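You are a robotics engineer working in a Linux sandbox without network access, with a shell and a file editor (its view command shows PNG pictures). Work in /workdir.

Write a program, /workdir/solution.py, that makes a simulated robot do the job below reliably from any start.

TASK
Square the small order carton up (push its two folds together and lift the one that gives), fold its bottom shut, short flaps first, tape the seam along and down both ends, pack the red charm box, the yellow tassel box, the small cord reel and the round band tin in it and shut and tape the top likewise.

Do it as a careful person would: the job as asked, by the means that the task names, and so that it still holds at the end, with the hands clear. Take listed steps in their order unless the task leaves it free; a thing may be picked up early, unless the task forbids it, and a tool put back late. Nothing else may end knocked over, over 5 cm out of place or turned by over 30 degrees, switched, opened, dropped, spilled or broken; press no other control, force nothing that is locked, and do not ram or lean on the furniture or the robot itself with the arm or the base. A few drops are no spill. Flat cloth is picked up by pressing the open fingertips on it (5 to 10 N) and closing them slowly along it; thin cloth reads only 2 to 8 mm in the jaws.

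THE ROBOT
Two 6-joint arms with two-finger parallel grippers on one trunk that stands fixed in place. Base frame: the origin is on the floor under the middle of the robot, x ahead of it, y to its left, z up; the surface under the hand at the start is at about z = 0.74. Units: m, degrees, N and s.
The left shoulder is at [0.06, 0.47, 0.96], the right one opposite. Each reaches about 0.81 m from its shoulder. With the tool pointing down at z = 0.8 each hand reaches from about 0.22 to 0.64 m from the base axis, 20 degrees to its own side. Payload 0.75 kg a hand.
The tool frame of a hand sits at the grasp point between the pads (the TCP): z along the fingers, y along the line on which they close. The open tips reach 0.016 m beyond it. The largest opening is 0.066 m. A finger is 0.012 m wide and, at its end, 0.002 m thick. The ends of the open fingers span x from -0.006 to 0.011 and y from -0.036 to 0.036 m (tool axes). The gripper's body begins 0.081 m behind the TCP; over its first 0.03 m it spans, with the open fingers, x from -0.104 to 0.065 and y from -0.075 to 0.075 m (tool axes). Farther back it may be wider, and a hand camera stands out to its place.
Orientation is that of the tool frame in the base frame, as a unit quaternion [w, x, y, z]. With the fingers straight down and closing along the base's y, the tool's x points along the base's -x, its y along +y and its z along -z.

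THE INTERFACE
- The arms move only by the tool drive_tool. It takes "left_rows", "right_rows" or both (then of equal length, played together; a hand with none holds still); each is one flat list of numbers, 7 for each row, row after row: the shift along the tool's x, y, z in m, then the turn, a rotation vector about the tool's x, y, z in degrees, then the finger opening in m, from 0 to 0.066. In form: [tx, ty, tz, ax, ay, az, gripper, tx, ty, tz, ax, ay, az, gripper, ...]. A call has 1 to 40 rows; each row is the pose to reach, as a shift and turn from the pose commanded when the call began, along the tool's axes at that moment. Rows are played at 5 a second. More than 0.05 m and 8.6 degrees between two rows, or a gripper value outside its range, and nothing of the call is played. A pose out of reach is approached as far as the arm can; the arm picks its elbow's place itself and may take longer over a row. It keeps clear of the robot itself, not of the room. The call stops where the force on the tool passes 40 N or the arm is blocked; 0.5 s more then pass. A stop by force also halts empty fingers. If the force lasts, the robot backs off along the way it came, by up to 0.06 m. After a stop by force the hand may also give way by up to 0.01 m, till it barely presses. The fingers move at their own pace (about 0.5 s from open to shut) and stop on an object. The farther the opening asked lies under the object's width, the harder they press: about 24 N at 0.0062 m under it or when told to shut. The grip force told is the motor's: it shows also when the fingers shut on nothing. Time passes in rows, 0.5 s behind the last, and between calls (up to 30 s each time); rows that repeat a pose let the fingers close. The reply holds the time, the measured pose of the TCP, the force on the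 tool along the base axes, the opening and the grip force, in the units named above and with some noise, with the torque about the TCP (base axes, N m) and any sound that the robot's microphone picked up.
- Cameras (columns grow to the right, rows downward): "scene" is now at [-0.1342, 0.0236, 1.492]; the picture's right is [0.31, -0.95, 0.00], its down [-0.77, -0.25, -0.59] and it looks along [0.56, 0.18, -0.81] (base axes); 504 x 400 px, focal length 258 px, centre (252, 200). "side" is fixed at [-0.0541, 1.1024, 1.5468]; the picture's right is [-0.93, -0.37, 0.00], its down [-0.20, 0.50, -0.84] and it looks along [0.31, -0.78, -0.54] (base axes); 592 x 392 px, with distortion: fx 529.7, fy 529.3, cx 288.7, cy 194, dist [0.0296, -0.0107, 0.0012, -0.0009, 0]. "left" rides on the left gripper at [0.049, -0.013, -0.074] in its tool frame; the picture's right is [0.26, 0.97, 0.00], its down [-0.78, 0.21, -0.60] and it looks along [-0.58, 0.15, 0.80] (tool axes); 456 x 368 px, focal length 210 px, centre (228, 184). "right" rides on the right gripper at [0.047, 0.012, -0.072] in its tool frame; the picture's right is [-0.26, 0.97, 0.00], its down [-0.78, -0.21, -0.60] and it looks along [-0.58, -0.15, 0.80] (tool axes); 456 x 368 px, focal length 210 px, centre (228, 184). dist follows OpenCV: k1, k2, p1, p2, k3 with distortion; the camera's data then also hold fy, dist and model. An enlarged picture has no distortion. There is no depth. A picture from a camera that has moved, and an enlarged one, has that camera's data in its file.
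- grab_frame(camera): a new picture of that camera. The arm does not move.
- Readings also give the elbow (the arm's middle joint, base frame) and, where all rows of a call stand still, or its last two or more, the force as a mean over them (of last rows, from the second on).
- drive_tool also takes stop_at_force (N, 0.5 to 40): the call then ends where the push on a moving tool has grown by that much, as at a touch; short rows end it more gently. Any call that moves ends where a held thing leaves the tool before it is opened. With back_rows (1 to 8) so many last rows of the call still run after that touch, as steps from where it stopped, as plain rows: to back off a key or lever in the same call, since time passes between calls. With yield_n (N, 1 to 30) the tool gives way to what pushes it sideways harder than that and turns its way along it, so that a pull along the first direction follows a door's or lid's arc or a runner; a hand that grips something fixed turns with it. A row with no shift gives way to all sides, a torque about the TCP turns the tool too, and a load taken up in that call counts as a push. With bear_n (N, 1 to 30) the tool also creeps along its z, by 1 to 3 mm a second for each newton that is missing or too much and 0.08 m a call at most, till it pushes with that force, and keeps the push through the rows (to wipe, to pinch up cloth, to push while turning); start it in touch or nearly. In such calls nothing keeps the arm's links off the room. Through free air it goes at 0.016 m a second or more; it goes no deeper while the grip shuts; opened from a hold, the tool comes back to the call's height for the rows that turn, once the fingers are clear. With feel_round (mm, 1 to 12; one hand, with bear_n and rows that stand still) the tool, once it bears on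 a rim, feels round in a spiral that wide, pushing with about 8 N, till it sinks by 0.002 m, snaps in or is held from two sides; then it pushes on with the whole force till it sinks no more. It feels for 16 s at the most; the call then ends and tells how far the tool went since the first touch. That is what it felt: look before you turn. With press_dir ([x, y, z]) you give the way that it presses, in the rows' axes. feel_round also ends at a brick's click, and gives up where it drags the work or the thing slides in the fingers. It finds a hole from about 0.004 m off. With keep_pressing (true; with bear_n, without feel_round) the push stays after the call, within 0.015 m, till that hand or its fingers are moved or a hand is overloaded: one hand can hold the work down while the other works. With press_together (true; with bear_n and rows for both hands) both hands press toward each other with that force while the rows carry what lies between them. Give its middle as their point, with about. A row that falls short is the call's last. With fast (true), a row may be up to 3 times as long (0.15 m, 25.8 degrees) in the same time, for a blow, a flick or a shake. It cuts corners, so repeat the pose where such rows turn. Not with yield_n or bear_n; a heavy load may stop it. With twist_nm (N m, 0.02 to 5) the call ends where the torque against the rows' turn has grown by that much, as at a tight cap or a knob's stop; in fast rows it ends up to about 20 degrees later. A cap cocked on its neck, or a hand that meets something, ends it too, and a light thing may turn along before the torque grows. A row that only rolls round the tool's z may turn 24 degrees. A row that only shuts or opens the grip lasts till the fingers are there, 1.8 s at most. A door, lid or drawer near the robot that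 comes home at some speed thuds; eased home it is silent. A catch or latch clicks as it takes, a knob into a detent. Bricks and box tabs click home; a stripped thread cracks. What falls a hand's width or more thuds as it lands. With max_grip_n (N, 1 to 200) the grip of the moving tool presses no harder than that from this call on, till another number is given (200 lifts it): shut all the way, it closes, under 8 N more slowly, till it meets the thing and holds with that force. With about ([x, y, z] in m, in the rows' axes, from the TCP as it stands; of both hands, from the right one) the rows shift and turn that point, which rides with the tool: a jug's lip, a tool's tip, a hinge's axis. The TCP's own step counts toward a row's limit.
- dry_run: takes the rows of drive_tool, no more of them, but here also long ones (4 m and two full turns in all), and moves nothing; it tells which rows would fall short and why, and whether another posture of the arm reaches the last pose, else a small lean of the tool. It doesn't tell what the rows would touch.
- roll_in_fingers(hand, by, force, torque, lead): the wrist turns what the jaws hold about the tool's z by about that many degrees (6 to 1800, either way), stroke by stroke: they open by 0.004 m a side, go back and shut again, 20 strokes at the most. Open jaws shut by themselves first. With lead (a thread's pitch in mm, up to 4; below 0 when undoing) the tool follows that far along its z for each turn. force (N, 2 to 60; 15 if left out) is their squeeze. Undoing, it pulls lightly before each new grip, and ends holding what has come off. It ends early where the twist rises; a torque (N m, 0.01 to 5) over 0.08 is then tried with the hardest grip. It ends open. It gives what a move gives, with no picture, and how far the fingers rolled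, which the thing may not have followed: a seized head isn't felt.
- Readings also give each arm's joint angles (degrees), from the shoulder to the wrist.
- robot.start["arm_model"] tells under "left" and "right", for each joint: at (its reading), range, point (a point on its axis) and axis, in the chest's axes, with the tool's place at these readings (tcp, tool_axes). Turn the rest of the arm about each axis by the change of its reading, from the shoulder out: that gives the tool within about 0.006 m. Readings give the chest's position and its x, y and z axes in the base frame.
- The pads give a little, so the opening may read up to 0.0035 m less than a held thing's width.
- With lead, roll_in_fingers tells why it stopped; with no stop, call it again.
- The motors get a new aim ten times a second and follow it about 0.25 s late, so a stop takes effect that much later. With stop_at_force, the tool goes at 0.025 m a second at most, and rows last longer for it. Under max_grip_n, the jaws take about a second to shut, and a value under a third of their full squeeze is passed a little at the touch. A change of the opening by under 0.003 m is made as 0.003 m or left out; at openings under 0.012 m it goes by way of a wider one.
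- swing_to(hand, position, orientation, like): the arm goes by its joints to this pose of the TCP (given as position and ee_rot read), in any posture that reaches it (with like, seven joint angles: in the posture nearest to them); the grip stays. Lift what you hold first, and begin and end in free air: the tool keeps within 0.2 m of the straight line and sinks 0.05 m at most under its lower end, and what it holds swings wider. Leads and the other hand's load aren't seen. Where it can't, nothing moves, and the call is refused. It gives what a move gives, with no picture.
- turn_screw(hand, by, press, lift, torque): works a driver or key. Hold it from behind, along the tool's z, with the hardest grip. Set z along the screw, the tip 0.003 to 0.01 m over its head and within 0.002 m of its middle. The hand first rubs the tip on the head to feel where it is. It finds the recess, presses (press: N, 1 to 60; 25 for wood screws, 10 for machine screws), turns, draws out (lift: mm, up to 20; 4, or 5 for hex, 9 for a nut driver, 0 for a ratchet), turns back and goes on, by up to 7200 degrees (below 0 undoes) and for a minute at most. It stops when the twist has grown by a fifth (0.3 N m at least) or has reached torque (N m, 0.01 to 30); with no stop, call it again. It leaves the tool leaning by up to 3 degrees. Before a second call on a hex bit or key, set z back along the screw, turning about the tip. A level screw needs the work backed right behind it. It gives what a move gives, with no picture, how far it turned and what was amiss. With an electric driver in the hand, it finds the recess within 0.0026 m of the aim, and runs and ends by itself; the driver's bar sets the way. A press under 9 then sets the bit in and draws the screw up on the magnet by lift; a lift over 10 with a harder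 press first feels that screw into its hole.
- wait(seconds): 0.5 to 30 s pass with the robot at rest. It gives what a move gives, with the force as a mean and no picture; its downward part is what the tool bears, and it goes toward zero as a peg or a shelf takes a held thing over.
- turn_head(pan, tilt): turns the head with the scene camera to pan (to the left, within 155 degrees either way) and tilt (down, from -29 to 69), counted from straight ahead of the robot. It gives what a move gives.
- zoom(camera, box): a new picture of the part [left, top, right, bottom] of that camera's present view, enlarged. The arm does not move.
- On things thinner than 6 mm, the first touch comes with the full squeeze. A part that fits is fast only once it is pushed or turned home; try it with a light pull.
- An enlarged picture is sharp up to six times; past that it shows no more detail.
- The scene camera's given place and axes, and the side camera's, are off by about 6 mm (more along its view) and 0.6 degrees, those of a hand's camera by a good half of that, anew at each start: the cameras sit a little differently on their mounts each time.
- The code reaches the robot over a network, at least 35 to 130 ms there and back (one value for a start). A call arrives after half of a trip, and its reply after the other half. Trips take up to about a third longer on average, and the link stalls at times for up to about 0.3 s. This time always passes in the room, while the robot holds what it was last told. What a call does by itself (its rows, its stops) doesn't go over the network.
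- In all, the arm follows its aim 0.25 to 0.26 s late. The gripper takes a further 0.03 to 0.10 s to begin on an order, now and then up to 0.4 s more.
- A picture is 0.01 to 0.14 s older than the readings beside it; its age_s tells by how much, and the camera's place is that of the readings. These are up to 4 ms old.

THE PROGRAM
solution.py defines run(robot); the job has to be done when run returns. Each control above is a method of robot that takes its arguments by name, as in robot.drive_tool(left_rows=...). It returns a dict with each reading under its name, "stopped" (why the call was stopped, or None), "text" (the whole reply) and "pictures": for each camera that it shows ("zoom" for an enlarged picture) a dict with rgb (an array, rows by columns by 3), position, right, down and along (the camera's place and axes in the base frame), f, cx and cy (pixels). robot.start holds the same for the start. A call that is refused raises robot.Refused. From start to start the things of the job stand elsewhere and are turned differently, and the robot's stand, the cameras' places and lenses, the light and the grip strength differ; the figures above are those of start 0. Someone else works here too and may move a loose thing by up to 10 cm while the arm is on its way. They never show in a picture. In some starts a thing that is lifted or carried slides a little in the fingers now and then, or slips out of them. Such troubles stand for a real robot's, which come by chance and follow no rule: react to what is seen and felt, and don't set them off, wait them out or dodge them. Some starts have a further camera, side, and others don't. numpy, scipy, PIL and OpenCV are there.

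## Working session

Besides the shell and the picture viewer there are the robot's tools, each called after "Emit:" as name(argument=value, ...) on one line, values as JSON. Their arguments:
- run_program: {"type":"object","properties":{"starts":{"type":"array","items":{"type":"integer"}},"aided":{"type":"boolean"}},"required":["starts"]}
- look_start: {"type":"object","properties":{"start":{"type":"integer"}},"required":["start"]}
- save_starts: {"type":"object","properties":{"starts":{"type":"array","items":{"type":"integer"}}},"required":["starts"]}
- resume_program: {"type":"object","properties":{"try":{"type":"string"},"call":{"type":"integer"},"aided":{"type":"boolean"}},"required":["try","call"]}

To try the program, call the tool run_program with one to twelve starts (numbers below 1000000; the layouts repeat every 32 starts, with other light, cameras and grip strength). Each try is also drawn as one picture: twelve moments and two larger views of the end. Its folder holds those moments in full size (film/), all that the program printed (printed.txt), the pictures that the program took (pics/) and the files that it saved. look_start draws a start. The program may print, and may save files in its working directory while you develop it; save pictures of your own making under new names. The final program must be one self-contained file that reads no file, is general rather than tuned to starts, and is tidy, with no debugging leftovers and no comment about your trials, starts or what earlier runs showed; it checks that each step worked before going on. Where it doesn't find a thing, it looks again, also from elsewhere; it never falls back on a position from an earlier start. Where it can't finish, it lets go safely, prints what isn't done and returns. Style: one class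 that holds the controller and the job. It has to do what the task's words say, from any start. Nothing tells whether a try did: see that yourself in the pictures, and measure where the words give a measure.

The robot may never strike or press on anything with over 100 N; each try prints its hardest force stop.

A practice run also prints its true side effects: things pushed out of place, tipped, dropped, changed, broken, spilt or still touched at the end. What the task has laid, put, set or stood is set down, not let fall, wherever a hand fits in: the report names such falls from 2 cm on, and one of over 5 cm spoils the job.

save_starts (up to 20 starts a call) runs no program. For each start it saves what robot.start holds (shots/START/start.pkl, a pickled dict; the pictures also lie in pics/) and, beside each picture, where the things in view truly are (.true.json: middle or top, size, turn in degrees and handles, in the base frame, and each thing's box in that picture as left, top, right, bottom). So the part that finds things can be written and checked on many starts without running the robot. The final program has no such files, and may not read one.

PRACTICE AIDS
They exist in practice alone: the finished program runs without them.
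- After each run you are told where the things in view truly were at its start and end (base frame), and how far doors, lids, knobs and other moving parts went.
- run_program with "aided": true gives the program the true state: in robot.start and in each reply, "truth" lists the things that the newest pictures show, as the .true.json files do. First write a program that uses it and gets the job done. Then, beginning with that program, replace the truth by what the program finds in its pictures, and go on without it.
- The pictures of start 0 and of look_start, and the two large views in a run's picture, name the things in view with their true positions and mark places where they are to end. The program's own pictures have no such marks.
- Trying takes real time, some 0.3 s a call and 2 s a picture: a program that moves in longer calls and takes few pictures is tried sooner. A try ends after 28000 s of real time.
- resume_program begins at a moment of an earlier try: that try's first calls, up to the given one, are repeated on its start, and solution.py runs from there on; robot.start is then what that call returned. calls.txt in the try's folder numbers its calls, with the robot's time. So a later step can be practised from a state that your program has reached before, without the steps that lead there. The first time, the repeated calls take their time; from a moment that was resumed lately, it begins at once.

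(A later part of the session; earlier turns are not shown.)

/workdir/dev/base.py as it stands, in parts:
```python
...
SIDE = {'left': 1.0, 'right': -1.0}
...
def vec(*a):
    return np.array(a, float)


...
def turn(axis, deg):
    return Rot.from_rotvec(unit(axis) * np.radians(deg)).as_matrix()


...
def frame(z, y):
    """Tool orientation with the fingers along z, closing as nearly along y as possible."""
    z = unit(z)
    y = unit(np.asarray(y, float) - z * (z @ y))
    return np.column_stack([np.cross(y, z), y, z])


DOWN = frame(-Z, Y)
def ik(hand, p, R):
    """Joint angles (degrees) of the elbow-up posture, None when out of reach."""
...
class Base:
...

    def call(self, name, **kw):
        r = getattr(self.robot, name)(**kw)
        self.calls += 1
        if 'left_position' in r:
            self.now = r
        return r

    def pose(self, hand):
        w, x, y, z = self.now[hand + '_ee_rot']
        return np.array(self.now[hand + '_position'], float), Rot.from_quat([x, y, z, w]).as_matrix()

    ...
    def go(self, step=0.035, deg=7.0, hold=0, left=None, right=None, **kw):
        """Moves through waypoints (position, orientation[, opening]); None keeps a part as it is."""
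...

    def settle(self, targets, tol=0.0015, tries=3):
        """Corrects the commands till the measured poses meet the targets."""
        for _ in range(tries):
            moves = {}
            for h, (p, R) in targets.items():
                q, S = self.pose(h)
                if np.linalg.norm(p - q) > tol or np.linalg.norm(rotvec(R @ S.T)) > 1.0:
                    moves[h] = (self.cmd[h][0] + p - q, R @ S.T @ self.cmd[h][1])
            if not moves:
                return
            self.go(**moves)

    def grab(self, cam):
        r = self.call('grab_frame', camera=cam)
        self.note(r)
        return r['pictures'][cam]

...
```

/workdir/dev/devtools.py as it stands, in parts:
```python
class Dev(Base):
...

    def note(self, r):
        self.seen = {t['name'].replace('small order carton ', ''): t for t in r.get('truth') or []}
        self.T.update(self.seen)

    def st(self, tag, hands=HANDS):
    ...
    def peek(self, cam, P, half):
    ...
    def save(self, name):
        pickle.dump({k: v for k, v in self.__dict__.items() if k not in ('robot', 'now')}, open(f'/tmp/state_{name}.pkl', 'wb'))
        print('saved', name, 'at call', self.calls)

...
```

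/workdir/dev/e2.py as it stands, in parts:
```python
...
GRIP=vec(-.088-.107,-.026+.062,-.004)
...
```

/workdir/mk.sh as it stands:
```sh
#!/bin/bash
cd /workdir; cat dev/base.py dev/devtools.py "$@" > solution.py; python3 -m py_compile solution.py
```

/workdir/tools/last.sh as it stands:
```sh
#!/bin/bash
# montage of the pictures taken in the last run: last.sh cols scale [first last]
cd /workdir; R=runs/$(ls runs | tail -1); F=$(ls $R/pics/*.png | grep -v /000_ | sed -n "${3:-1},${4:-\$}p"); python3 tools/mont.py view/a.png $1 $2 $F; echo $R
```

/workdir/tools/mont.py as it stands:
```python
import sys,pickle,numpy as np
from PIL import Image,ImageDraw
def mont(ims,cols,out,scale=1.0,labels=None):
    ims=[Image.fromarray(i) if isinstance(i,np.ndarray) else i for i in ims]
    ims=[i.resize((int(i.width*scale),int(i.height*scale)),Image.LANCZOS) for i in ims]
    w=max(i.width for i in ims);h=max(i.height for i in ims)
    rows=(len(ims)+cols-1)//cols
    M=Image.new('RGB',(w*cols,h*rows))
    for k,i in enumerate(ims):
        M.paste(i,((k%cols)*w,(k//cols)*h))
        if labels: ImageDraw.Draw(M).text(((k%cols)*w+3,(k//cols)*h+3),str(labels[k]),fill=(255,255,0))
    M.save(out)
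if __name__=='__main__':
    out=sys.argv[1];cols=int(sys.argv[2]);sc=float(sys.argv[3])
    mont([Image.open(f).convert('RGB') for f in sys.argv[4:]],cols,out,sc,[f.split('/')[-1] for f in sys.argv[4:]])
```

View /workdir/runs/012_start0/film.png

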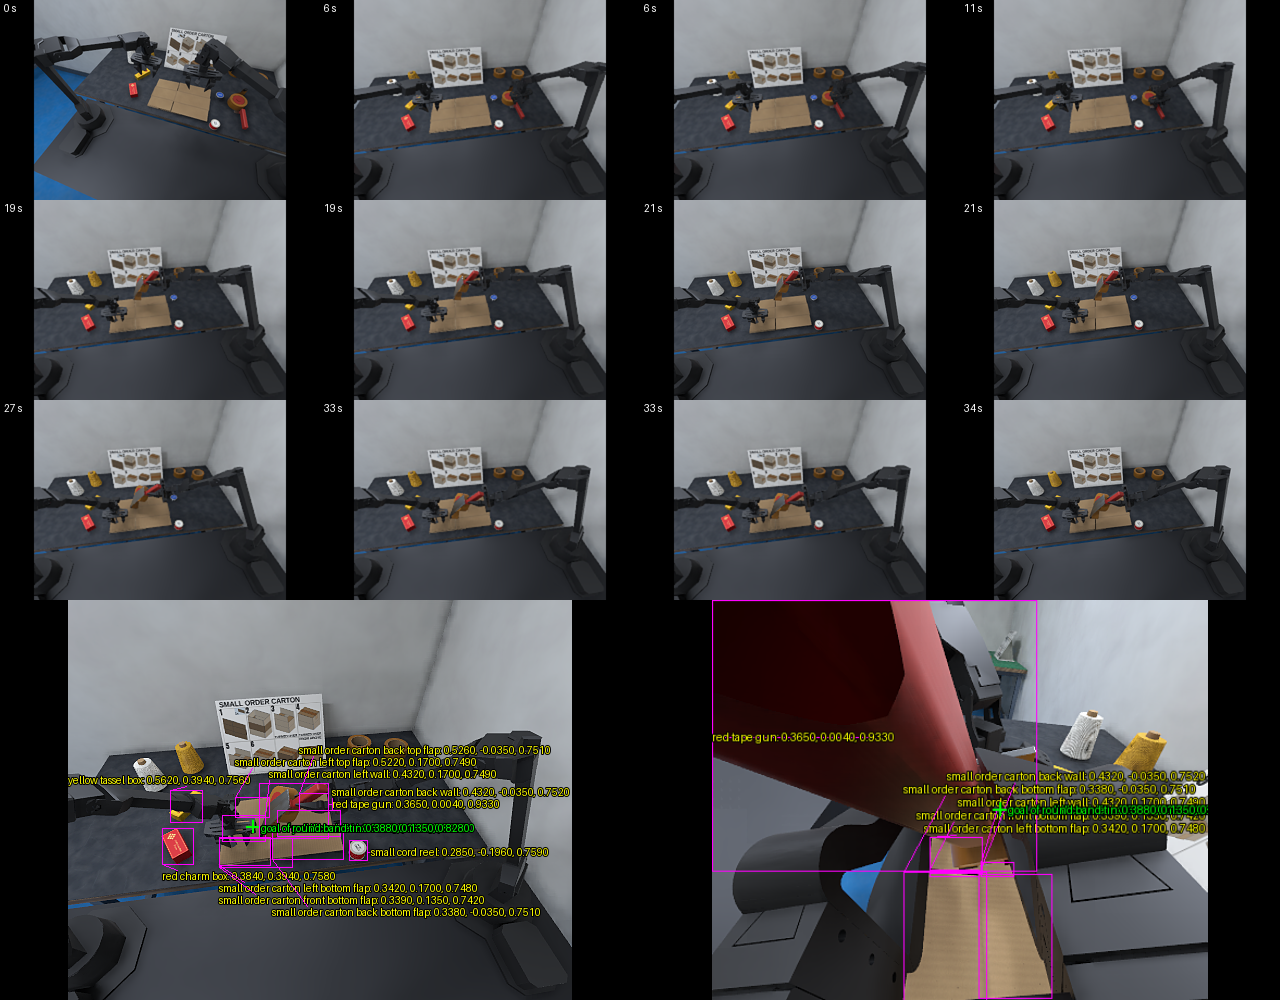

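```bash
cd /workdir; ls runs/011_start0/pics/*.png runs/012_start0/pics/*.png; tools/last.sh 3 1.0 1 9
```

```text
runs/011_start0/pics/000_left.png
runs/011_start0/pics/000_right.png
runs/011_start0/pics/000_scene.png
runs/011_start0/pics/000_side.png
runs/011_start0/pics/003_scene.png
runs/011_start0/pics/004_zoom.png
runs/011_start0/pics/005_zoom.png
runs/011_start0/pics/006_side.png
runs/011_start0/pics/007_zoom.png
runs/011_start0/pics/008_zoom.png
runs/012_start0/pics/000_left.png
runs/012_start0/pics/000_right.png
runs/012_start0/pics/000_scene.png
runs/012_start0/pics/000_side.png
runs/012_start0/pics/005_right.png
runs/012_start0/pics/012_right.png
runs/012_start0/pics/014_right.png
runs/012_start0/pics/019_right.png
runs/012_start0/pics/020_scene.png
runs/012_start0/pics/021_zoom.png
runs/012_start0/pics/023_zoom.png
runs/012_start0/pics/026_right.png
runs/012_start0/pics/028_right.png
runs/012_start0/pics/030_right.png
runs/012_start0/pics/031_side.png
runs/012_start0/pics/032_zoom.png
runs/012_start0/pics/035_right.png
runs/012_start0/pics/036_zoom.png
runs/012_start0/pics/037_zoom.png
runs/012_start0
```

View /workdir/view/a.png

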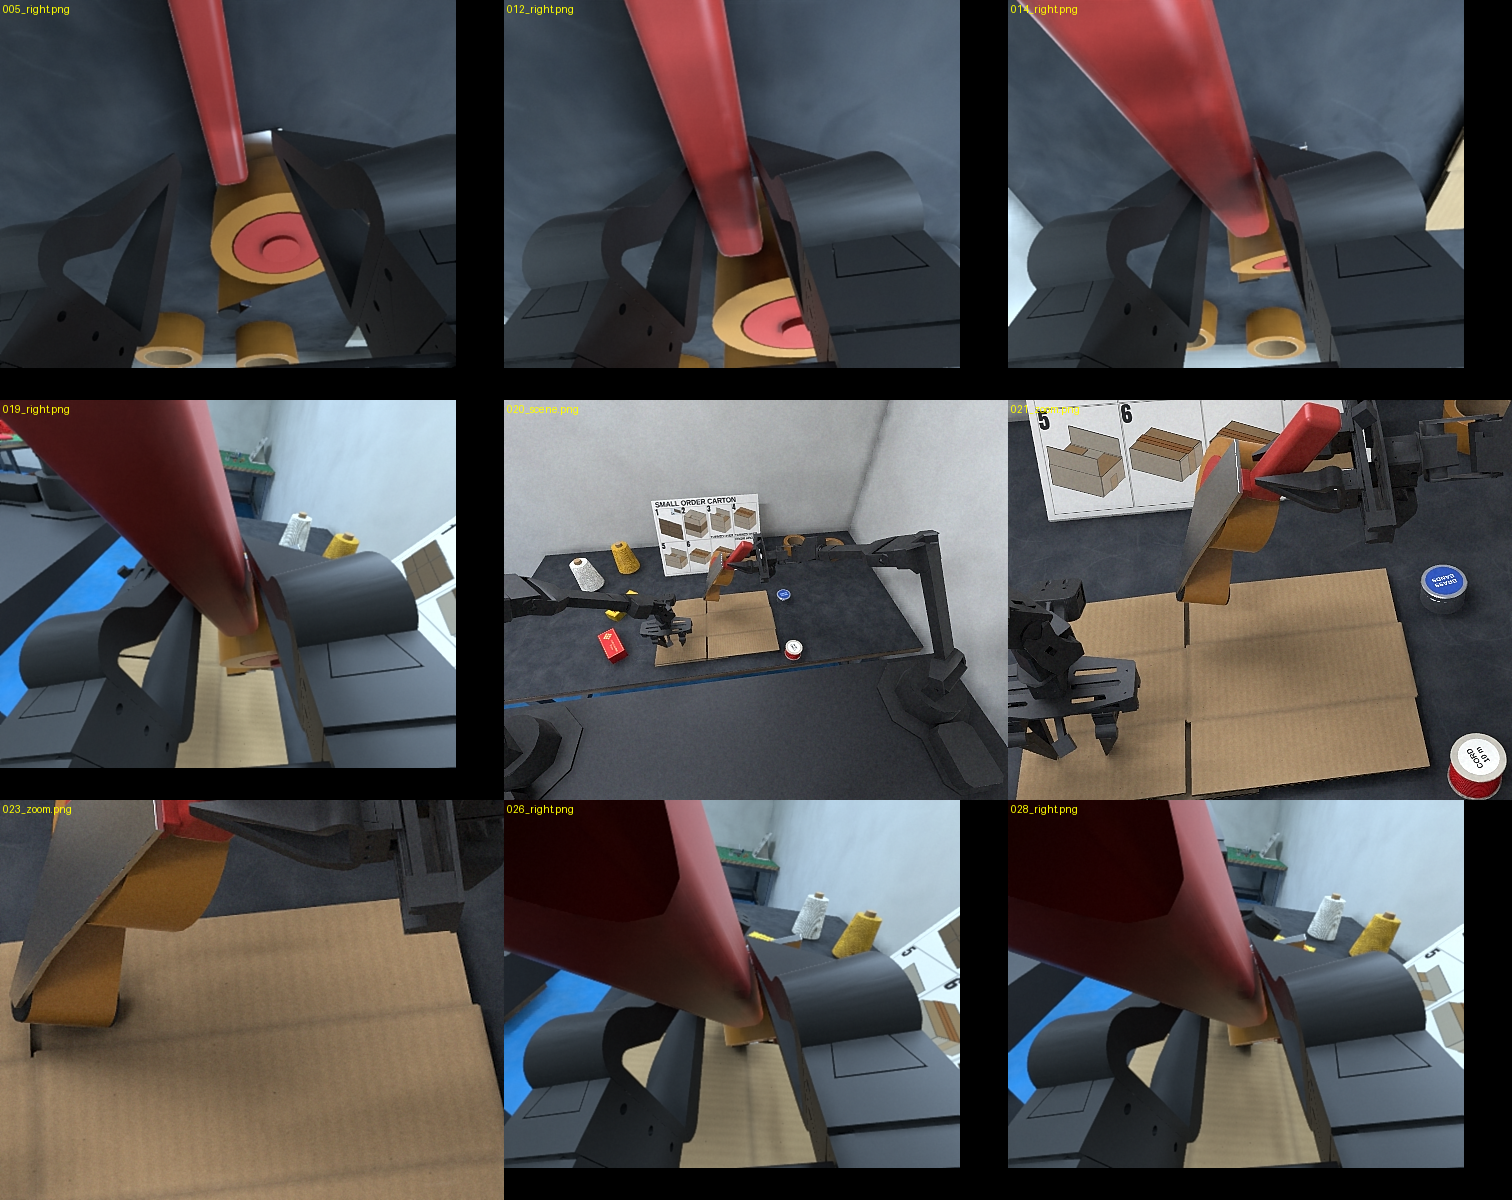

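```bash
cd /workdir; python3 tools/mont.py view/a.png 2 1.4 runs/011_start0/pics/004_zoom.png runs/011_start0/pics/005_zoom.png runs/011_start0/pics/007_zoom.png runs/011_start0/pics/008_zoom.png
```

```text
(no output)
```

View /workdir/view/a.png

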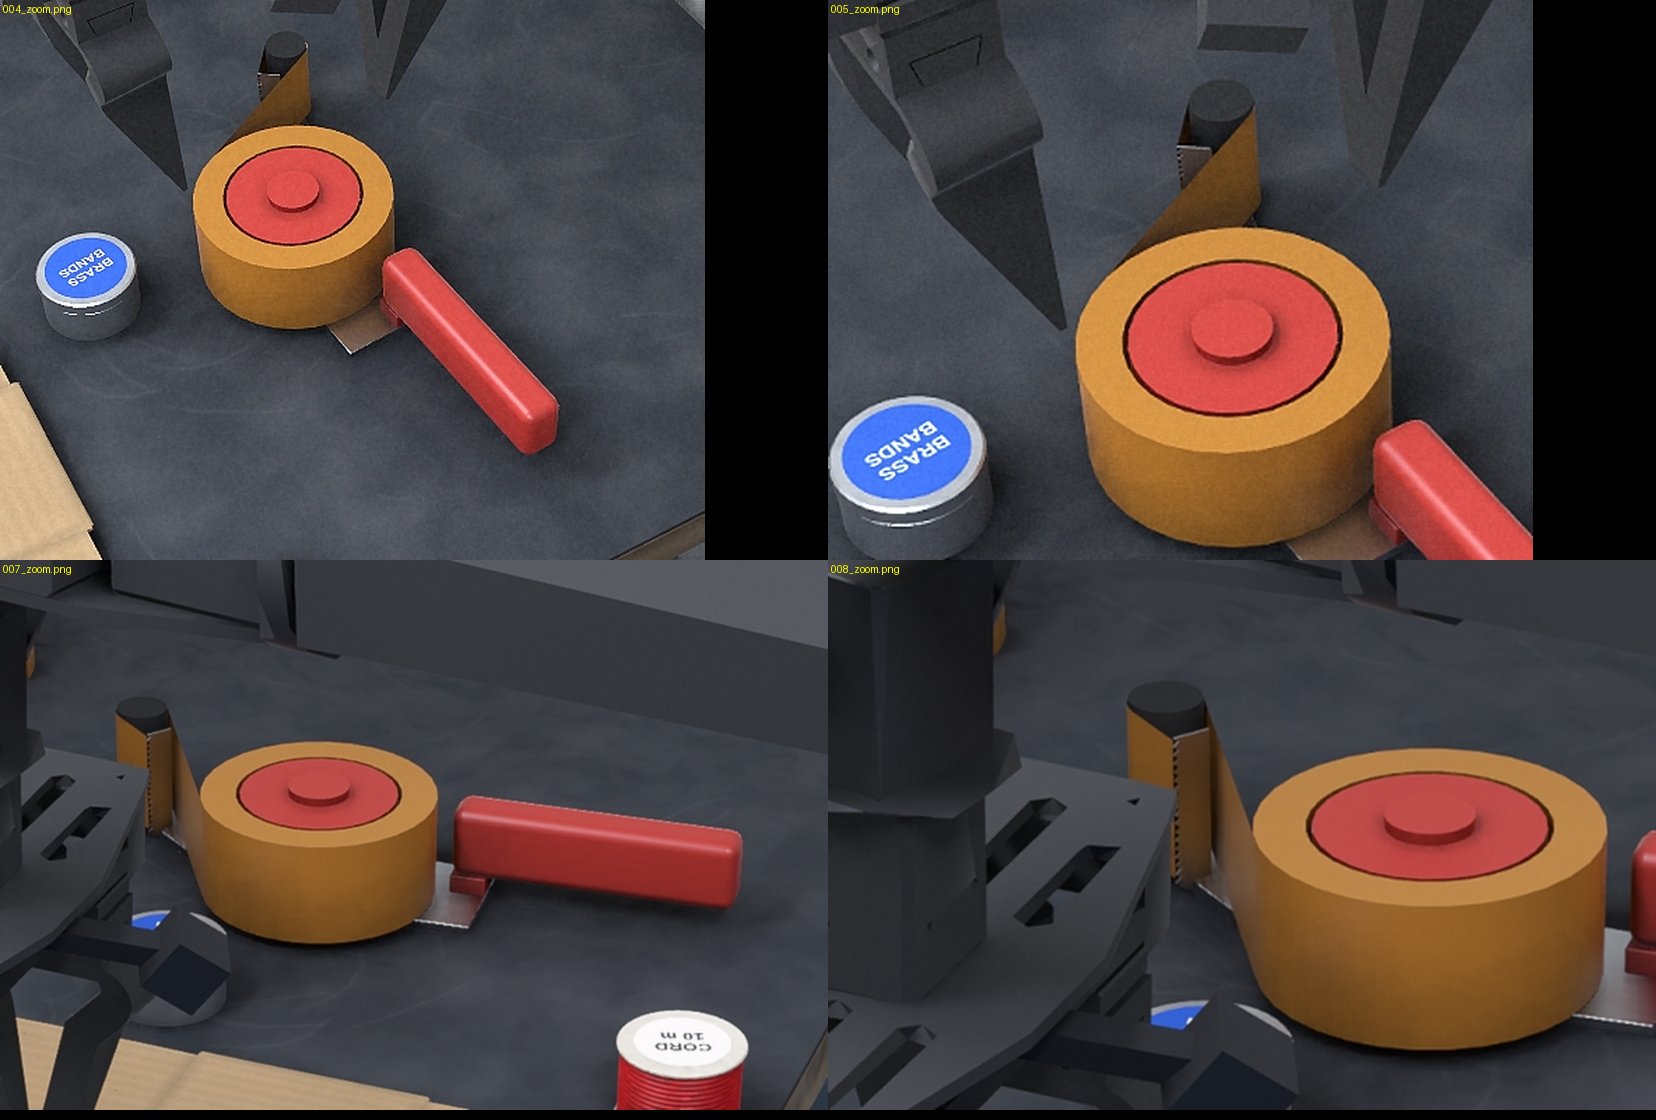

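```bash
cd /workdir; cat > dev/e3.py <<'E'

def run(robot):
    j = Dev(robot)
    j.call('turn_head', pan=-20, tilt=48); j.views={}
    def gun():
        j.peek('scene',[.46,-.34,.8],.2)
        t=j.T['red tape gun']; print('   gun', 'seen' if 'red tape gun' in j.seen else 'OLD', t['centre'], t['yaw'], t['tilt'])
        return t
    j.go(right=(vec(.33,-.3,1.0),DOWN,.045))
    for beta,tu,tz in ((38,-.070,.752),(20,-.070,.75),(48,-.085,.758)):
        t=gun()
        G=turn(Z,t['yaw']); roll=vec(*t['centre'][:2],0)+G@vec(.0345,.009,0)
        b=np.radians(beta)
        R=G@frame(vec(np.sin(b),0,-np.cos(b)),Y)
        p=roll+G@vec(tu,-.026,tz)-.016*R[:,2]
        j.go(right=(p+Z*.06,R,.045))
        j.settle({'right':(p+Z*.045,R)})
        j.go(step=.02,right=(j.cmd['right'][0]-Z*.045,None)); j.settle({'right':(p,R)},tries=2); j.st('at %d'%beta,['right'])
        j.go(right=(None,None,0.0),hold=3); j.st('shut',['right']); j.grab('right')
        c=j.cmd['right'][0]
        j.go(step=.02,right=(c+Z*.1,None),hold=3); j.st('lift',['right']); print(j.now['right_moment'], j.now['right_joint angles']); j.grab('right'); gun()
        j.call('wait',seconds=4); gun()
        j.go(step=.02,right=(c+Z*.004,None),hold=2); j.st('down',['right'])
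        j.go(right=(None,None,.045),hold=2)
        j.go(right=(c+Z*.1,None))
    gun()
E
./mk.sh dev/e3.py
```

```text
(no output)
```

Emit:
run_program(starts=[0], aided=true)

```text
start 0: the program ran to its end; ended at 68 s after 58 calls; force stops 0; side effects: none; picture: runs/013_start0/film.png
truly, at the start (base frame, m): small order carton middle [0.432, 0.135, 0.742], turned -90.0 degrees; red charm box middle [0.384, 0.394, 0.758], turned -149.0 degrees; small order carton inside top [0.387, 0.135, 0.828], turned -90.0 degrees; yellow tassel box middle [0.562, 0.394, 0.756], turned 148.0 degrees; small cord reel middle [0.285, -0.196, 0.759], turned 19.0 degrees; round band tin middle [0.524, -0.213, 0.755], turned 101.0 degrees; small order carton left bottom flap middle [0.342, 0.17, 0.749], turned to 0.0 degrees (shut 90.0, open 0.0); small order carton left wall middle [0.432, 0.17, 0.749], turned to 2.0 degrees (shut 90.0, open 0.0); small order carton front bottom flap middle [0.338, 0.135, 0.742], turned to 0.0 degrees (shut 90.0, open 0.0); small order carton back bottom flap middle [0.338, -0.035, 0.752], turned to 0.0 degrees (shut 90.0, open 0.0); small order carton left top flap middle [0.522, 0.17, 0.749], turned to 0.0 degrees (shut 90.0, open 0.0); small order carton back wall middle [0.432, -0.035, 0.752], turned to 178.0 degrees (shut 90.0, open 0.0); small order carton front top flap middle [0.526, 0.135, 0.742], turned to 0.0 degrees (shut 90.0, open 0.0); small order carton back top flap middle [0.526, -0.035, 0.752], turned to 0.0 degrees (shut 90.0, open 0.0)
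truly, at the end (base frame, m): small order carton middle [0.432, 0.135, 0.742], turned -90.0 degrees; red charm box middle [0.384, 0.394, 0.758], turned -149.0 degrees; small order carton inside top [0.387, 0.135, 0.828], turned -90.0 degrees; yellow tassel box middle [0.562, 0.394, 0.756], turned 148.0 degrees; small cord reel middle [0.285, -0.196, 0.759], turned 19.0 degrees; round band tin middle [0.524, -0.213, 0.755], turned 101.0 degrees; red tape gun middle [0.459, -0.336, 0.769], turned 12.0 degrees; small order carton left bottom flap middle [0.342, 0.17, 0.749], turned to 0.0 degrees (shut 90.0, open 0.0); small order carton left wall middle [0.432, 0.17, 0.749], turned to 2.0 degrees (shut 90.0, open 0.0); small order carton front bottom flap middle [0.338, 0.135, 0.742], turned to 0.0 degrees (shut 90.0, open 0.0); small order carton right top flap middle [0.522, -0.07, 0.745], turned to -0.0 degrees (shut 90.0, open 0.0); small order carton left top flap middle [0.522, 0.17, 0.749], turned to 0.0 degrees (shut 90.0, open 0.0); small order carton back wall middle [0.432, -0.035, 0.752], turned to 178.0 degrees (shut 90.0, open 0.0); small order carton front top flap middle [0.526, 0.135, 0.742], turned to 0.0 degrees (shut 90.0, open 0.0); small order carton back top flap middle [0.526, -0.035, 0.752], turned to 0.0 degrees (shut 90.0, open 0.0); small order carton back bottom flap middle [0.338, -0.035, 0.752], turned to 0.0 degrees (shut 90.0, open 0.0)
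truly, parts that move: small order carton left bottom flap turns from 90 (shut) to 0 (open) degrees: 0 at the start, 0 to 0 on the way, 0 at the end; small order carton left wall turns from 90 (shut) to 0 (open) degrees: 2 at the start, 2 to 2 on the way, 2 at the end; small order carton front bottom flap turns from 90 (shut) to 0 (open) degrees: 0 at the start, 0 to 0 on the way, 0 at the end; small order carton back bottom flap turns from 90 (shut) to 0 (open) degrees: 0 at the start, 0 to 0 on the way, 0 at the end; small order carton left top flap turns from 90 (shut) to 0 (open) degrees: 0 at the start, 0 to 0 on the way, 0 at the end; small order carton back wall turns from 90 (shut) to 0 (open) degrees: 178 at the start, 178 to 178 on the way, 178 at the end; small order carton front top flap turns from 90 (shut) to 0 (open) degrees: 0 at the start, 0 to 0 on the way, 0 at the end; small order carton back top flap turns from 90 (shut) to 0 (open) degrees: 0 at the start, 0 to 0 on the way, 0 at the end
   gun seen [0.461, -0.338, 0.769] 5.0 0
[11|12s] at 38: R [0.417,-0.356,0.764] e[-4,8,0] r[1,0,0] F[-4,0,4] g45.0
[12|14s] shut: R [0.419,-0.359,0.764] e[-2,5,0] r[1,0,-1] F[-2,0,5] g22.0
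[14|16s] lift: R [0.413,-0.365,0.852] e[-8,-1,-12] r[0,2,0] F[0,0,-5] g21.8
[-0.18, 0.24, -0.04] [22.3, 3.5, 0.0, 140.6, -85.3, 10.6, 98.6]
   gun seen [0.454, -0.343, 0.854] 8.0 4
   gun seen [0.455, -0.342, 0.855] 8.0 4
[19|23s] down: R [0.415,-0.362,0.767] e[-6,2,-1] r[1,1,0] F[-2,-1,-1] g21.8
   gun seen [0.457, -0.34, 0.769] 8.0 0
[29|33s] at 20: R [0.417,-0.363,0.763] e[0,5,0] r[1,0,0] F[1,-1,0] g44.8
[30|35s] shut: R [0.417,-0.363,0.763] e[-1,5,0] r[1,0,-1] F[2,0,1] g22.4
[32|37s] lift: R [0.408,-0.367,0.85] e[-9,0,-13] r[0,2,0] F[1,0,-6] g21.8
[-0.1, 0.18, 0.01] [18.2, 6.1, 0.0, 128.7, -7.0, 28.3, 14.9]
   gun seen [0.449, -0.341, 0.841] 12.0 19
   gun seen [0.45, -0.341, 0.842] 12.0 19
[37|44s] down: R [0.417,-0.364,0.768] e[0,3,0] r[1,0,-1] F[-2,-2,1] g21.8
   gun seen [0.456, -0.34, 0.769] 11.0 0
[47|54s] at 48: R [0.352,-0.372,0.79] e[-92,0,175] r[-10,70,-9] F[0,1,1] g44.8
[48|56s] shut: R [0.352,-0.372,0.789] e[-92,-1,174] r[-9,70,-9] F[1,-1,2] g22.6
[50|58s] lift: R [0.437,-0.366,0.814] e[-7,5,99] r[-12,71,-8] F[-3,0,-3] g21.8
[-0.15, 0.03, 0.01] [18.1, 14.6, 0.0, 140.2, -160.3, 16.4, 164.9]
   gun seen [0.533, -0.326, 0.781] 14.0 8
   gun seen [0.533, -0.326, 0.782] 14.0 8
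[55|65s] down: R [0.36,-0.372,0.793] e[-85,-1,174] r[-10,70,-9] F[3,0,2] g21.8
   gun seen [0.459, -0.336, 0.769] 12.0 0
```

```bash
cd /workdir
cat > /tmp/ik1.py <<'E'
import sys; sys.path.insert(0,'/workdir/dev')
from base import *
np.set_printoptions(suppress=True,precision=0,linewidth=200)
def gunR(t, lean):
    a=np.radians(lean); u=-(Z*np.cos(a)+t*np.sin(a)); w=np.cross(Z,t); return np.column_stack([u,np.cross(w,u),w])
b=np.radians(40); RG=frame(vec(np.sin(b),0,-np.cos(b)),Y); GRIP=vec(-.187,.036,-.004)
H=.74+.085+.101
for name,top in (('bottom',H),('top',.845)):
  for psi in (0,30,45,60,75,90,105):
    t=-turn(Z,psi-90)@X   # psi=90: toward -x ; psi=0: toward +y
    c=vec(.38,-.02,top)
    print(name,'psi',psi,'t',np.round(t,2).tolist())
    for s,dz,a in ((-.132,-.06,-30),(-.132,0,-20),(-.1,.012,10),(0,.012,30),(.12,.012,55),(.132,-.06,65),(.132,-.06,20)):
        G=gunR(t,a); p=c+t*s+Z*dz+G@GRIP; q=ik('right',p,G@RG)
        print('   ',a,np.round(p,2).tolist(),q)
E
python3 /tmp/ik1.py
```

```text
bottom psi 0 t [-0.0, 1.0, 0.0]
    -30 [0.38, -0.28, 1.01] [ 37. -21. 139. -61.  14. -75.]
    -20 [0.38, -0.25, 1.09] [  46.  -21.  121.  -40.   38. -102.]
    10 [0.38, -0.12, 1.13] [  65.    9.   79.  -49.   78. -115.]
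    30 [0.38, 0.04, 1.12] None
    55 [0.38, 0.23, 1.07] None
    65 [0.38, 0.27, 0.98] None
    20 [0.38, 0.14, 1.05] None
bottom psi 30 t [-0.5, 0.87, 0.0]
    -30 [0.51, -0.24, 1.01] [ 16.   7. 109.  67.  33. 131.]
    -20 [0.5, -0.22, 1.09] [ 23.  -0. 100.  33.  35. 162.]
    10 [0.43, -0.11, 1.13] [  53.    4.   85.  -32.   49. -149.]
    30 [0.35, 0.04, 1.12] [  75.   31.   51.  -52.   77. -146.]
    55 [0.26, 0.2, 1.07] None
    65 [0.24, 0.23, 0.98] None
    20 [0.3, 0.12, 1.05] [  81.   50.   26.  -48.   81. -140.]
bottom psi 45 t [-0.71, 0.71, 0.0]
    -30 [0.56, -0.2, 1.01] [ 15.  23.  85.  60.  50. 132.]
    -20 [0.55, -0.18, 1.09] [ 20.  15.  79.  43.  49. 147.]
    10 [0.46, -0.09, 1.13] [  47.    7.   82.  -12.   41. -178.]
    30 [0.34, 0.03, 1.12] [  74.   18.   71.  -49.   59. -151.]
    55 [0.2, 0.16, 1.07] None
    65 [0.18, 0.19, 0.98] None
    20 [0.27, 0.1, 1.05] [  82.   28.   65.  -48.   59. -137.]
bottom psi 60 t [-0.87, 0.5, 0.0]
    -30 [0.6, -0.14, 1.01] [ 17.  43.  51.  55.  68. 138.]
    -20 [0.58, -0.13, 1.09] [ 21.  34.  49.  45.  68. 144.]
    10 [0.47, -0.07, 1.13] [ 42.  12.  75.  11.  43. 152.]
    30 [0.33, 0.01, 1.12] [  71.    9.   84.  -41.   44. -164.]
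    55 [0.16, 0.11, 1.07] [  97.   31.   66.  -70.   71. -152.]
    65 [0.13, 0.13, 0.98] [ 101.   44.   66.  -79.   74. -143.]
    20 [0.24, 0.06, 1.05] [  81.   15.   87.  -46.   42. -143.]
bottom psi 75 t [-0.97, 0.26, 0.0]
    -30 [0.63, -0.08, 1.01] None
    -20 [0.6, -0.08, 1.09] None
    10 [0.48, -0.04, 1.13] [ 38.  20.  63.  27.  53. 131.]
    30 [0.32, -0.0, 1.12] [ 65.   3.  92. -21.  31. 168.]
    55 [0.14, 0.05, 1.07] [  99.   12.   97.  -76.   55. -144.]
    65 [0.1, 0.06, 0.98] [ 105.   25.  101.  -90.   62. -128.]
    20 [0.22, 0.03, 1.05] [  77.    4.  102.  -33.   27. -164.]
bottom psi 90 t [-1.0, 0.0, 0.0]
    -30 [0.64, -0.02, 1.01] None
    -20 [0.61, -0.02, 1.09] None
    10 [0.48, -0.02, 1.13] [ 37.  32.  44.  36.  68. 119.]
    30 [0.32, -0.02, 1.12] [ 57.  -0.  96.  17.  29. 122.]
    55 [0.13, -0.02, 1.07] [  97.   -6.  119.  -83.   38. -142.]
    65 [0.09, -0.02, 0.98] [105.   8. 127.  73. -53.  66.]
    20 [0.22, -0.02, 1.05] [ 69.  -5. 112.  11.  20. 142.]
bottom psi 105 t [-0.97, -0.26, 0.0]
    -30 [0.63, 0.05, 1.01] None
    -20 [0.6, 0.04, 1.09] None
    10 [0.48, 0.01, 1.13] None
    30 [0.32, -0.03, 1.12] [49.  1. 95. 43. 42. 88.]
    55 [0.14, -0.08, 1.07] [  87.  -24.  135.  -87.   15. -149.]
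    65 [0.1, -0.09, 0.98] [ 99.  -8. 149.  46. -43.  82.]
    20 [0.22, -0.06, 1.05] [ 58.  -9. 117.  48.  34.  92.]
top psi 0 t [-0.0, 1.0, 0.0]
    -30 [0.38, -0.28, 0.93] [  37.   -8.  147.   41.  -18. -174.]
    -20 [0.38, -0.25, 1.01] [ 46. -15. 132. -60.  27. -78.]
    10 [0.38, -0.12, 1.05] [  65.   11.   93.  -53.   69. -103.]
    30 [0.38, 0.04, 1.04] None
    55 [0.38, 0.23, 0.99] None
    65 [0.38, 0.27, 0.9] None
    20 [0.38, 0.14, 0.97] None
top psi 30 t [-0.5, 0.87, 0.0]
    -30 [0.51, -0.24, 0.93] [ 16.  15. 115. -90. -30. -76.]
    -20 [0.5, -0.22, 1.01] [ 23.   4. 110.  52.  23. 141.]
    10 [0.43, -0.11, 1.05] [  53.    6.   98.  -42.   37. -136.]
    30 [0.35, 0.04, 1.04] [  75.   31.   67.  -56.   68. -133.]
    55 [0.26, 0.2, 0.99] None
    65 [0.24, 0.23, 0.9] None
    20 [0.3, 0.12, 0.97] [  81.   48.   47.  -52.   69. -126.]
top psi 45 t [-0.71, 0.71, 0.0]
    -30 [0.56, -0.2, 0.93] [ 15.  29.  91.  71.  44. 116.]
    -20 [0.55, -0.18, 1.01] [ 20.  18.  90.  54.  40. 131.]
    10 [0.46, -0.09, 1.05] [  47.    9.   95.  -17.   27. -171.]
    30 [0.34, 0.03, 1.04] [  74.   20.   84.  -57.   51. -137.]
    55 [0.2, 0.16, 0.99] None
    65 [0.18, 0.19, 0.9] None
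    20 [0.27, 0.1, 0.97] [  82.   32.   76.  -56.   50. -124.]
top psi 60 t [-0.87, 0.5, 0.0]
    -30 [0.6, -0.14, 0.93] [ 17.  47.  59.  60.  61. 126.]
    -20 [0.58, -0.13, 1.01] [ 21.  35.  64.  51.  57. 131.]
    10 [0.47, -0.07, 1.05] [ 42.  14.  89.  16.  29. 146.]
    30 [0.33, 0.01, 1.04] [  71.   12.   96.  -55.   34. -147.]
    55 [0.16, 0.11, 0.99] [  97.   35.   75.  -74.   67. -139.]
    65 [0.13, 0.13, 0.9] [ 101.   51.   68.  -82.   72. -133.]
    20 [0.24, 0.06, 0.97] [  81.   20.   96.  -60.   34. -125.]
top psi 75 t [-0.97, 0.26, 0.0]
    -30 [0.63, -0.08, 0.93] None
    -20 [0.6, -0.08, 1.01] None
    10 [0.48, -0.04, 1.05] [ 38.  21.  78.  35.  40. 120.]
    30 [0.32, -0.0, 1.04] [  65.    6.  104.  -37.   18. -175.]
    55 [0.14, 0.05, 0.99] [  99.   18.  104.  -86.   53. -127.]
    65 [0.1, 0.06, 0.9] [105.  35. 102.  84. -63.  65.]
    20 [0.22, 0.03, 0.97] [  77.   10.  111.  -61.   16. -134.]
top psi 90 t [-1.0, 0.0, 0.0]
    -30 [0.64, -0.02, 0.93] None
    -20 [0.61, -0.02, 1.01] None
    10 [0.48, -0.02, 1.05] [ 37.  30.  63.  42.  54. 107.]
    30 [0.32, -0.02, 1.04] [ 57.   3. 108.  32.  16. 106.]
    55 [0.13, -0.02, 0.99] [ 97.   2. 127.  76. -40.  64.]
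    65 [0.09, -0.02, 0.9] [105.  22. 129.  63. -59.  83.]
    20 [0.22, -0.02, 0.97] [ 69.   2. 121.  42.   6. 110.]
top psi 105 t [-0.97, -0.26, 0.0]
    -30 [0.63, 0.05, 0.93] None
    -20 [0.6, 0.04, 1.01] None
    10 [0.48, 0.01, 1.05] [ 37.  43.  41.  45.  72. 102.]
    30 [0.32, -0.03, 1.04] [ 49.   4. 107.  59.  32.  68.]
    55 [0.14, -0.08, 0.99] [ 87. -13. 145.  39. -24.  87.]
    65 [0.1, -0.09, 0.9] [ 99.  12. 152.  34. -61. 101.]
    20 [0.22, -0.06, 0.97] [ 58.  -2. 126.  74.  26.  62.]
```

```bash
cd /workdir; python3 - <<'E'
s=open('dev/base.py').read()
s=s.replace('''    def settle(self''','''    def swing(self, hand, p, R, like=None):
        q = ik(hand, p, R) if like is None else like
        m = -SIDE[hand]
        x, y, z, w = Rot.from_matrix(R).as_quat()
        self.call('swing_to', hand=hand, position=[float(v) for v in p], orientation=[float(v) for v in (w, x, y, z)],
                  like=[float(v) for v in (m * q[0], q[1], 0, q[2], m * q[3], q[4], m * q[5])])
        self.cmd[hand] = self.pose(hand) if self.now['stopped'] else (p, R)
        return self.now['stopped']

    def settle(self''')
open('dev/base.py','w').write(s)
s=open('dev/devtools.py').read()
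s=s.replace('''    def note(self, r):''','''    def call(self, name, **kw):
        r = super().call(name, **kw)
        for l in r['text'].split('\\n'):
            if name in ('drive_tool', 'swing_to') and not r.get('stopped') and not any(l.startswith(k) for k in ('t:', 'left_', 'right_', 'chest', 'head')): print('   TEXT', self.calls, l[:200])
        return r

    def note(self, r):''')
open('dev/devtools.py','w').write(s)
E
cat > dev/e4.py <<'E'

def gunR(t, lean):
    a=np.radians(lean); u=-(Z*np.cos(a)+t*np.sin(a)); w=np.cross(Z,t); return np.column_stack([u,np.cross(w,u),w])
def run(robot):
    j = Dev(robot)
    j.call('turn_head', pan=-12, tilt=48); j.views={}
    def gun(P=[.46,-.34,.8],h=.2):
        j.peek('scene',P,h)
        t=j.T['red tape gun']; print('   gun', 'seen' if 'red tape gun' in j.seen else 'OLD', t['centre'], t['yaw'], t['tilt'])
        return t
    j.swing('right',vec(.38,-.33,.95),frame(-Z,-Y))
    j.st('sw',['right']); print(j.now['right_joint angles'])
    beta,tu,tz=15,-.070,.75
    t={'centre':[.461,-.338,.769],'yaw':5}
    G=turn(Z,t['yaw']); roll=vec(*t['centre'][:2],0)+G@vec(.0345,.009,0)
    b=np.radians(beta)
    R=G@frame(vec(np.sin(b),0,-np.cos(b)),-Y)
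    p=roll+G@vec(tu,-.026,tz)-.016*R[:,2]
    j.go(right=(p+Z*.06,R,.045),left=(vec(.36,.2,.85),DOWN,.05))
    j.settle({'right':(p+Z*.045,R)})
    j.go(step=.02,right=(j.cmd['right'][0]-Z*.045,None)); j.settle({'right':(p,R)},tries=2); j.st('at %d'%beta,['right'])
    j.go(right=(None,None,0.0),hold=3); j.st('shut',['right']); j.grab('right')
    c=j.cmd['right'][0]
    j.go(step=.02,right=(c+Z*.13,None),hold=3); j.st('lift',['right']); print(j.now['right_moment'], j.now['right_joint angles']); j.grab('right'); t=gun()
    j.peek('side',[.43,-.34,.87],.2)
    j.save('a')
E
./mk.sh dev/e4.py
```

```text
(no output)
```

Emit:
run_program(starts=[0], aided=true)

```text
start 0: the program ran to its end; ended at 14 s after 13 calls; force stops 0; side effects: order gun is still touched; picture: runs/014_start0/film.png
truly, at the start (base frame, m): small order carton middle [0.432, 0.135, 0.742], turned -90.0 degrees; red charm box middle [0.384, 0.394, 0.758], turned -149.0 degrees; small order carton inside top [0.387, 0.135, 0.828], turned -90.0 degrees; yellow tassel box middle [0.562, 0.394, 0.756], turned 148.0 degrees; small cord reel middle [0.285, -0.196, 0.759], turned 19.0 degrees; round band tin middle [0.524, -0.213, 0.755], turned 101.0 degrees; small order carton left bottom flap middle [0.342, 0.17, 0.749], turned to 0.0 degrees (shut 90.0, open 0.0); small order carton left wall middle [0.432, 0.17, 0.749], turned to 2.0 degrees (shut 90.0, open 0.0); small order carton front bottom flap middle [0.338, 0.135, 0.742], turned to 0.0 degrees (shut 90.0, open 0.0); small order carton back bottom flap middle [0.338, -0.035, 0.752], turned to 0.0 degrees (shut 90.0, open 0.0); small order carton left top flap middle [0.522, 0.17, 0.749], turned to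 0.0 degrees (shut 90.0, open 0.0); small order carton back wall middle [0.432, -0.035, 0.752], turned to 178.0 degrees (shut 90.0, open 0.0); small order carton front top flap middle [0.526, 0.135, 0.742], turned to 0.0 degrees (shut 90.0, open 0.0); small order carton back top flap middle [0.526, -0.035, 0.752], turned to 0.0 degrees (shut 90.0, open 0.0)
truly, at the end (base frame, m): small order carton middle [0.432, 0.135, 0.742], turned -90.0 degrees; red charm box middle [0.384, 0.394, 0.758], turned -149.0 degrees; small order carton inside top [0.387, 0.135, 0.828], turned -90.0 degrees; yellow tassel box middle [0.562, 0.394, 0.756], turned 148.0 degrees; small cord reel middle [0.285, -0.196, 0.759], turned 19.0 degrees; round band tin middle [0.524, -0.213, 0.755], turned 101.0 degrees; red tape gun middle [0.455, -0.34, 0.861], turned 7.0 degrees; small order carton left bottom flap middle [0.342, 0.17, 0.749], turned to 0.0 degrees (shut 90.0, open 0.0); small order carton left wall middle [0.432, 0.17, 0.749], turned to 2.0 degrees (shut 90.0, open 0.0); small order carton front bottom flap middle [0.338, 0.135, 0.742], turned to 0.0 degrees (shut 90.0, open 0.0); small order carton left top flap middle [0.522, 0.17, 0.749], turned to 0.0 degrees (shut 90.0, open 0.0); small order carton front top flap middle [0.526, 0.135, 0.742], turned to 0.0 degrees (shut 90.0, open 0.0); small order carton back bottom flap middle [0.338, -0.035, 0.752], turned to 0.0 degrees (shut 90.0, open 0.0); small order carton back wall middle [0.432, -0.035, 0.752], turned to 178.0 degrees (shut 90.0, open 0.0); small order carton right bottom flap middle [0.342, -0.07, 0.745], turned to -0.0 degrees (shut 90.0, open 0.0); small order carton right wall middle [0.432, -0.07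, 0.745], turned to 2.0 degrees (shut 90.0, open 0.0)
truly, parts that move: small order carton left bottom flap turns from 90 (shut) to 0 (open) degrees: 0 at the start, 0 to 0 on the way, 0 at the end; small order carton left wall turns from 90 (shut) to 0 (open) degrees: 2 at the start, 2 to 2 on the way, 2 at the end; small order carton front bottom flap turns from 90 (shut) to 0 (open) degrees: 0 at the start, 0 to 0 on the way, 0 at the end; small order carton back bottom flap turns from 90 (shut) to 0 (open) degrees: 0 at the start, 0 to 0 on the way, 0 at the end; small order carton left top flap turns from 90 (shut) to 0 (open) degrees: 0 at the start, 0 to 0 on the way, 0 at the end; small order carton back wall turns from 90 (shut) to 0 (open) degrees: 178 at the start, 178 to 178 on the way, 178 at the end; small order carton front top flap turns from 90 (shut) to 0 (open) degrees: 0 at the start, 0 to 0 on the way, 0 at the end; small order carton back top flap turns from 90 (shut) to 0 (open) degrees: 0 at the start, 0 to 0 on the way, 0 at the end
[2|5s] sw: R [0.378,-0.329,0.941] e[-2,1,-9] r[-1,1,0] F[3,1,0] g66.0
[23.9, 3.2, 0.0, 109.3, -0.1, 68.9, -155.9]
   TEXT 3 left joints allow a turn about the tool's z of: [210.0, -130.0]
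   TEXT 3 right joints allow a turn about the tool's z of: [330.0, -10.0]
   TEXT 4 right joints allow a turn about the tool's z of: [330.0, -10.0]
   TEXT 5 right joints allow a turn about the tool's z of: [330.0, -20.0]
[5|9s] at 15: R [0.423,-0.36,0.765] e[-1,-1,-2] r[0,0,0] F[0,0,1] g45.0
   TEXT 6 right joints allow a turn about the tool's z of: [330.0, -20.0]
[6|11s] shut: R [0.422,-0.359,0.764] e[-2,0,-3] r[0,0,0] F[0,1,1] g22.4
   TEXT 8 right joints allow a turn about the tool's z of: [330.0, -10.0]
[8|13s] lift: R [0.415,-0.363,0.879] e[-10,-4,-17] r[-1,3,0] F[0,1,-6] g21.8
[-0.11, 0.19, 0.01] [18.8, 5.5, 0.0, 121.1, -5.7, 41.6, -162.4]
   gun seen [0.454, -0.34, 0.86] 7.0 37
saved a at call 13
```

```bash
cd /workdir; tools/last.sh 3 1.0
```

```text
runs/014_start0
```

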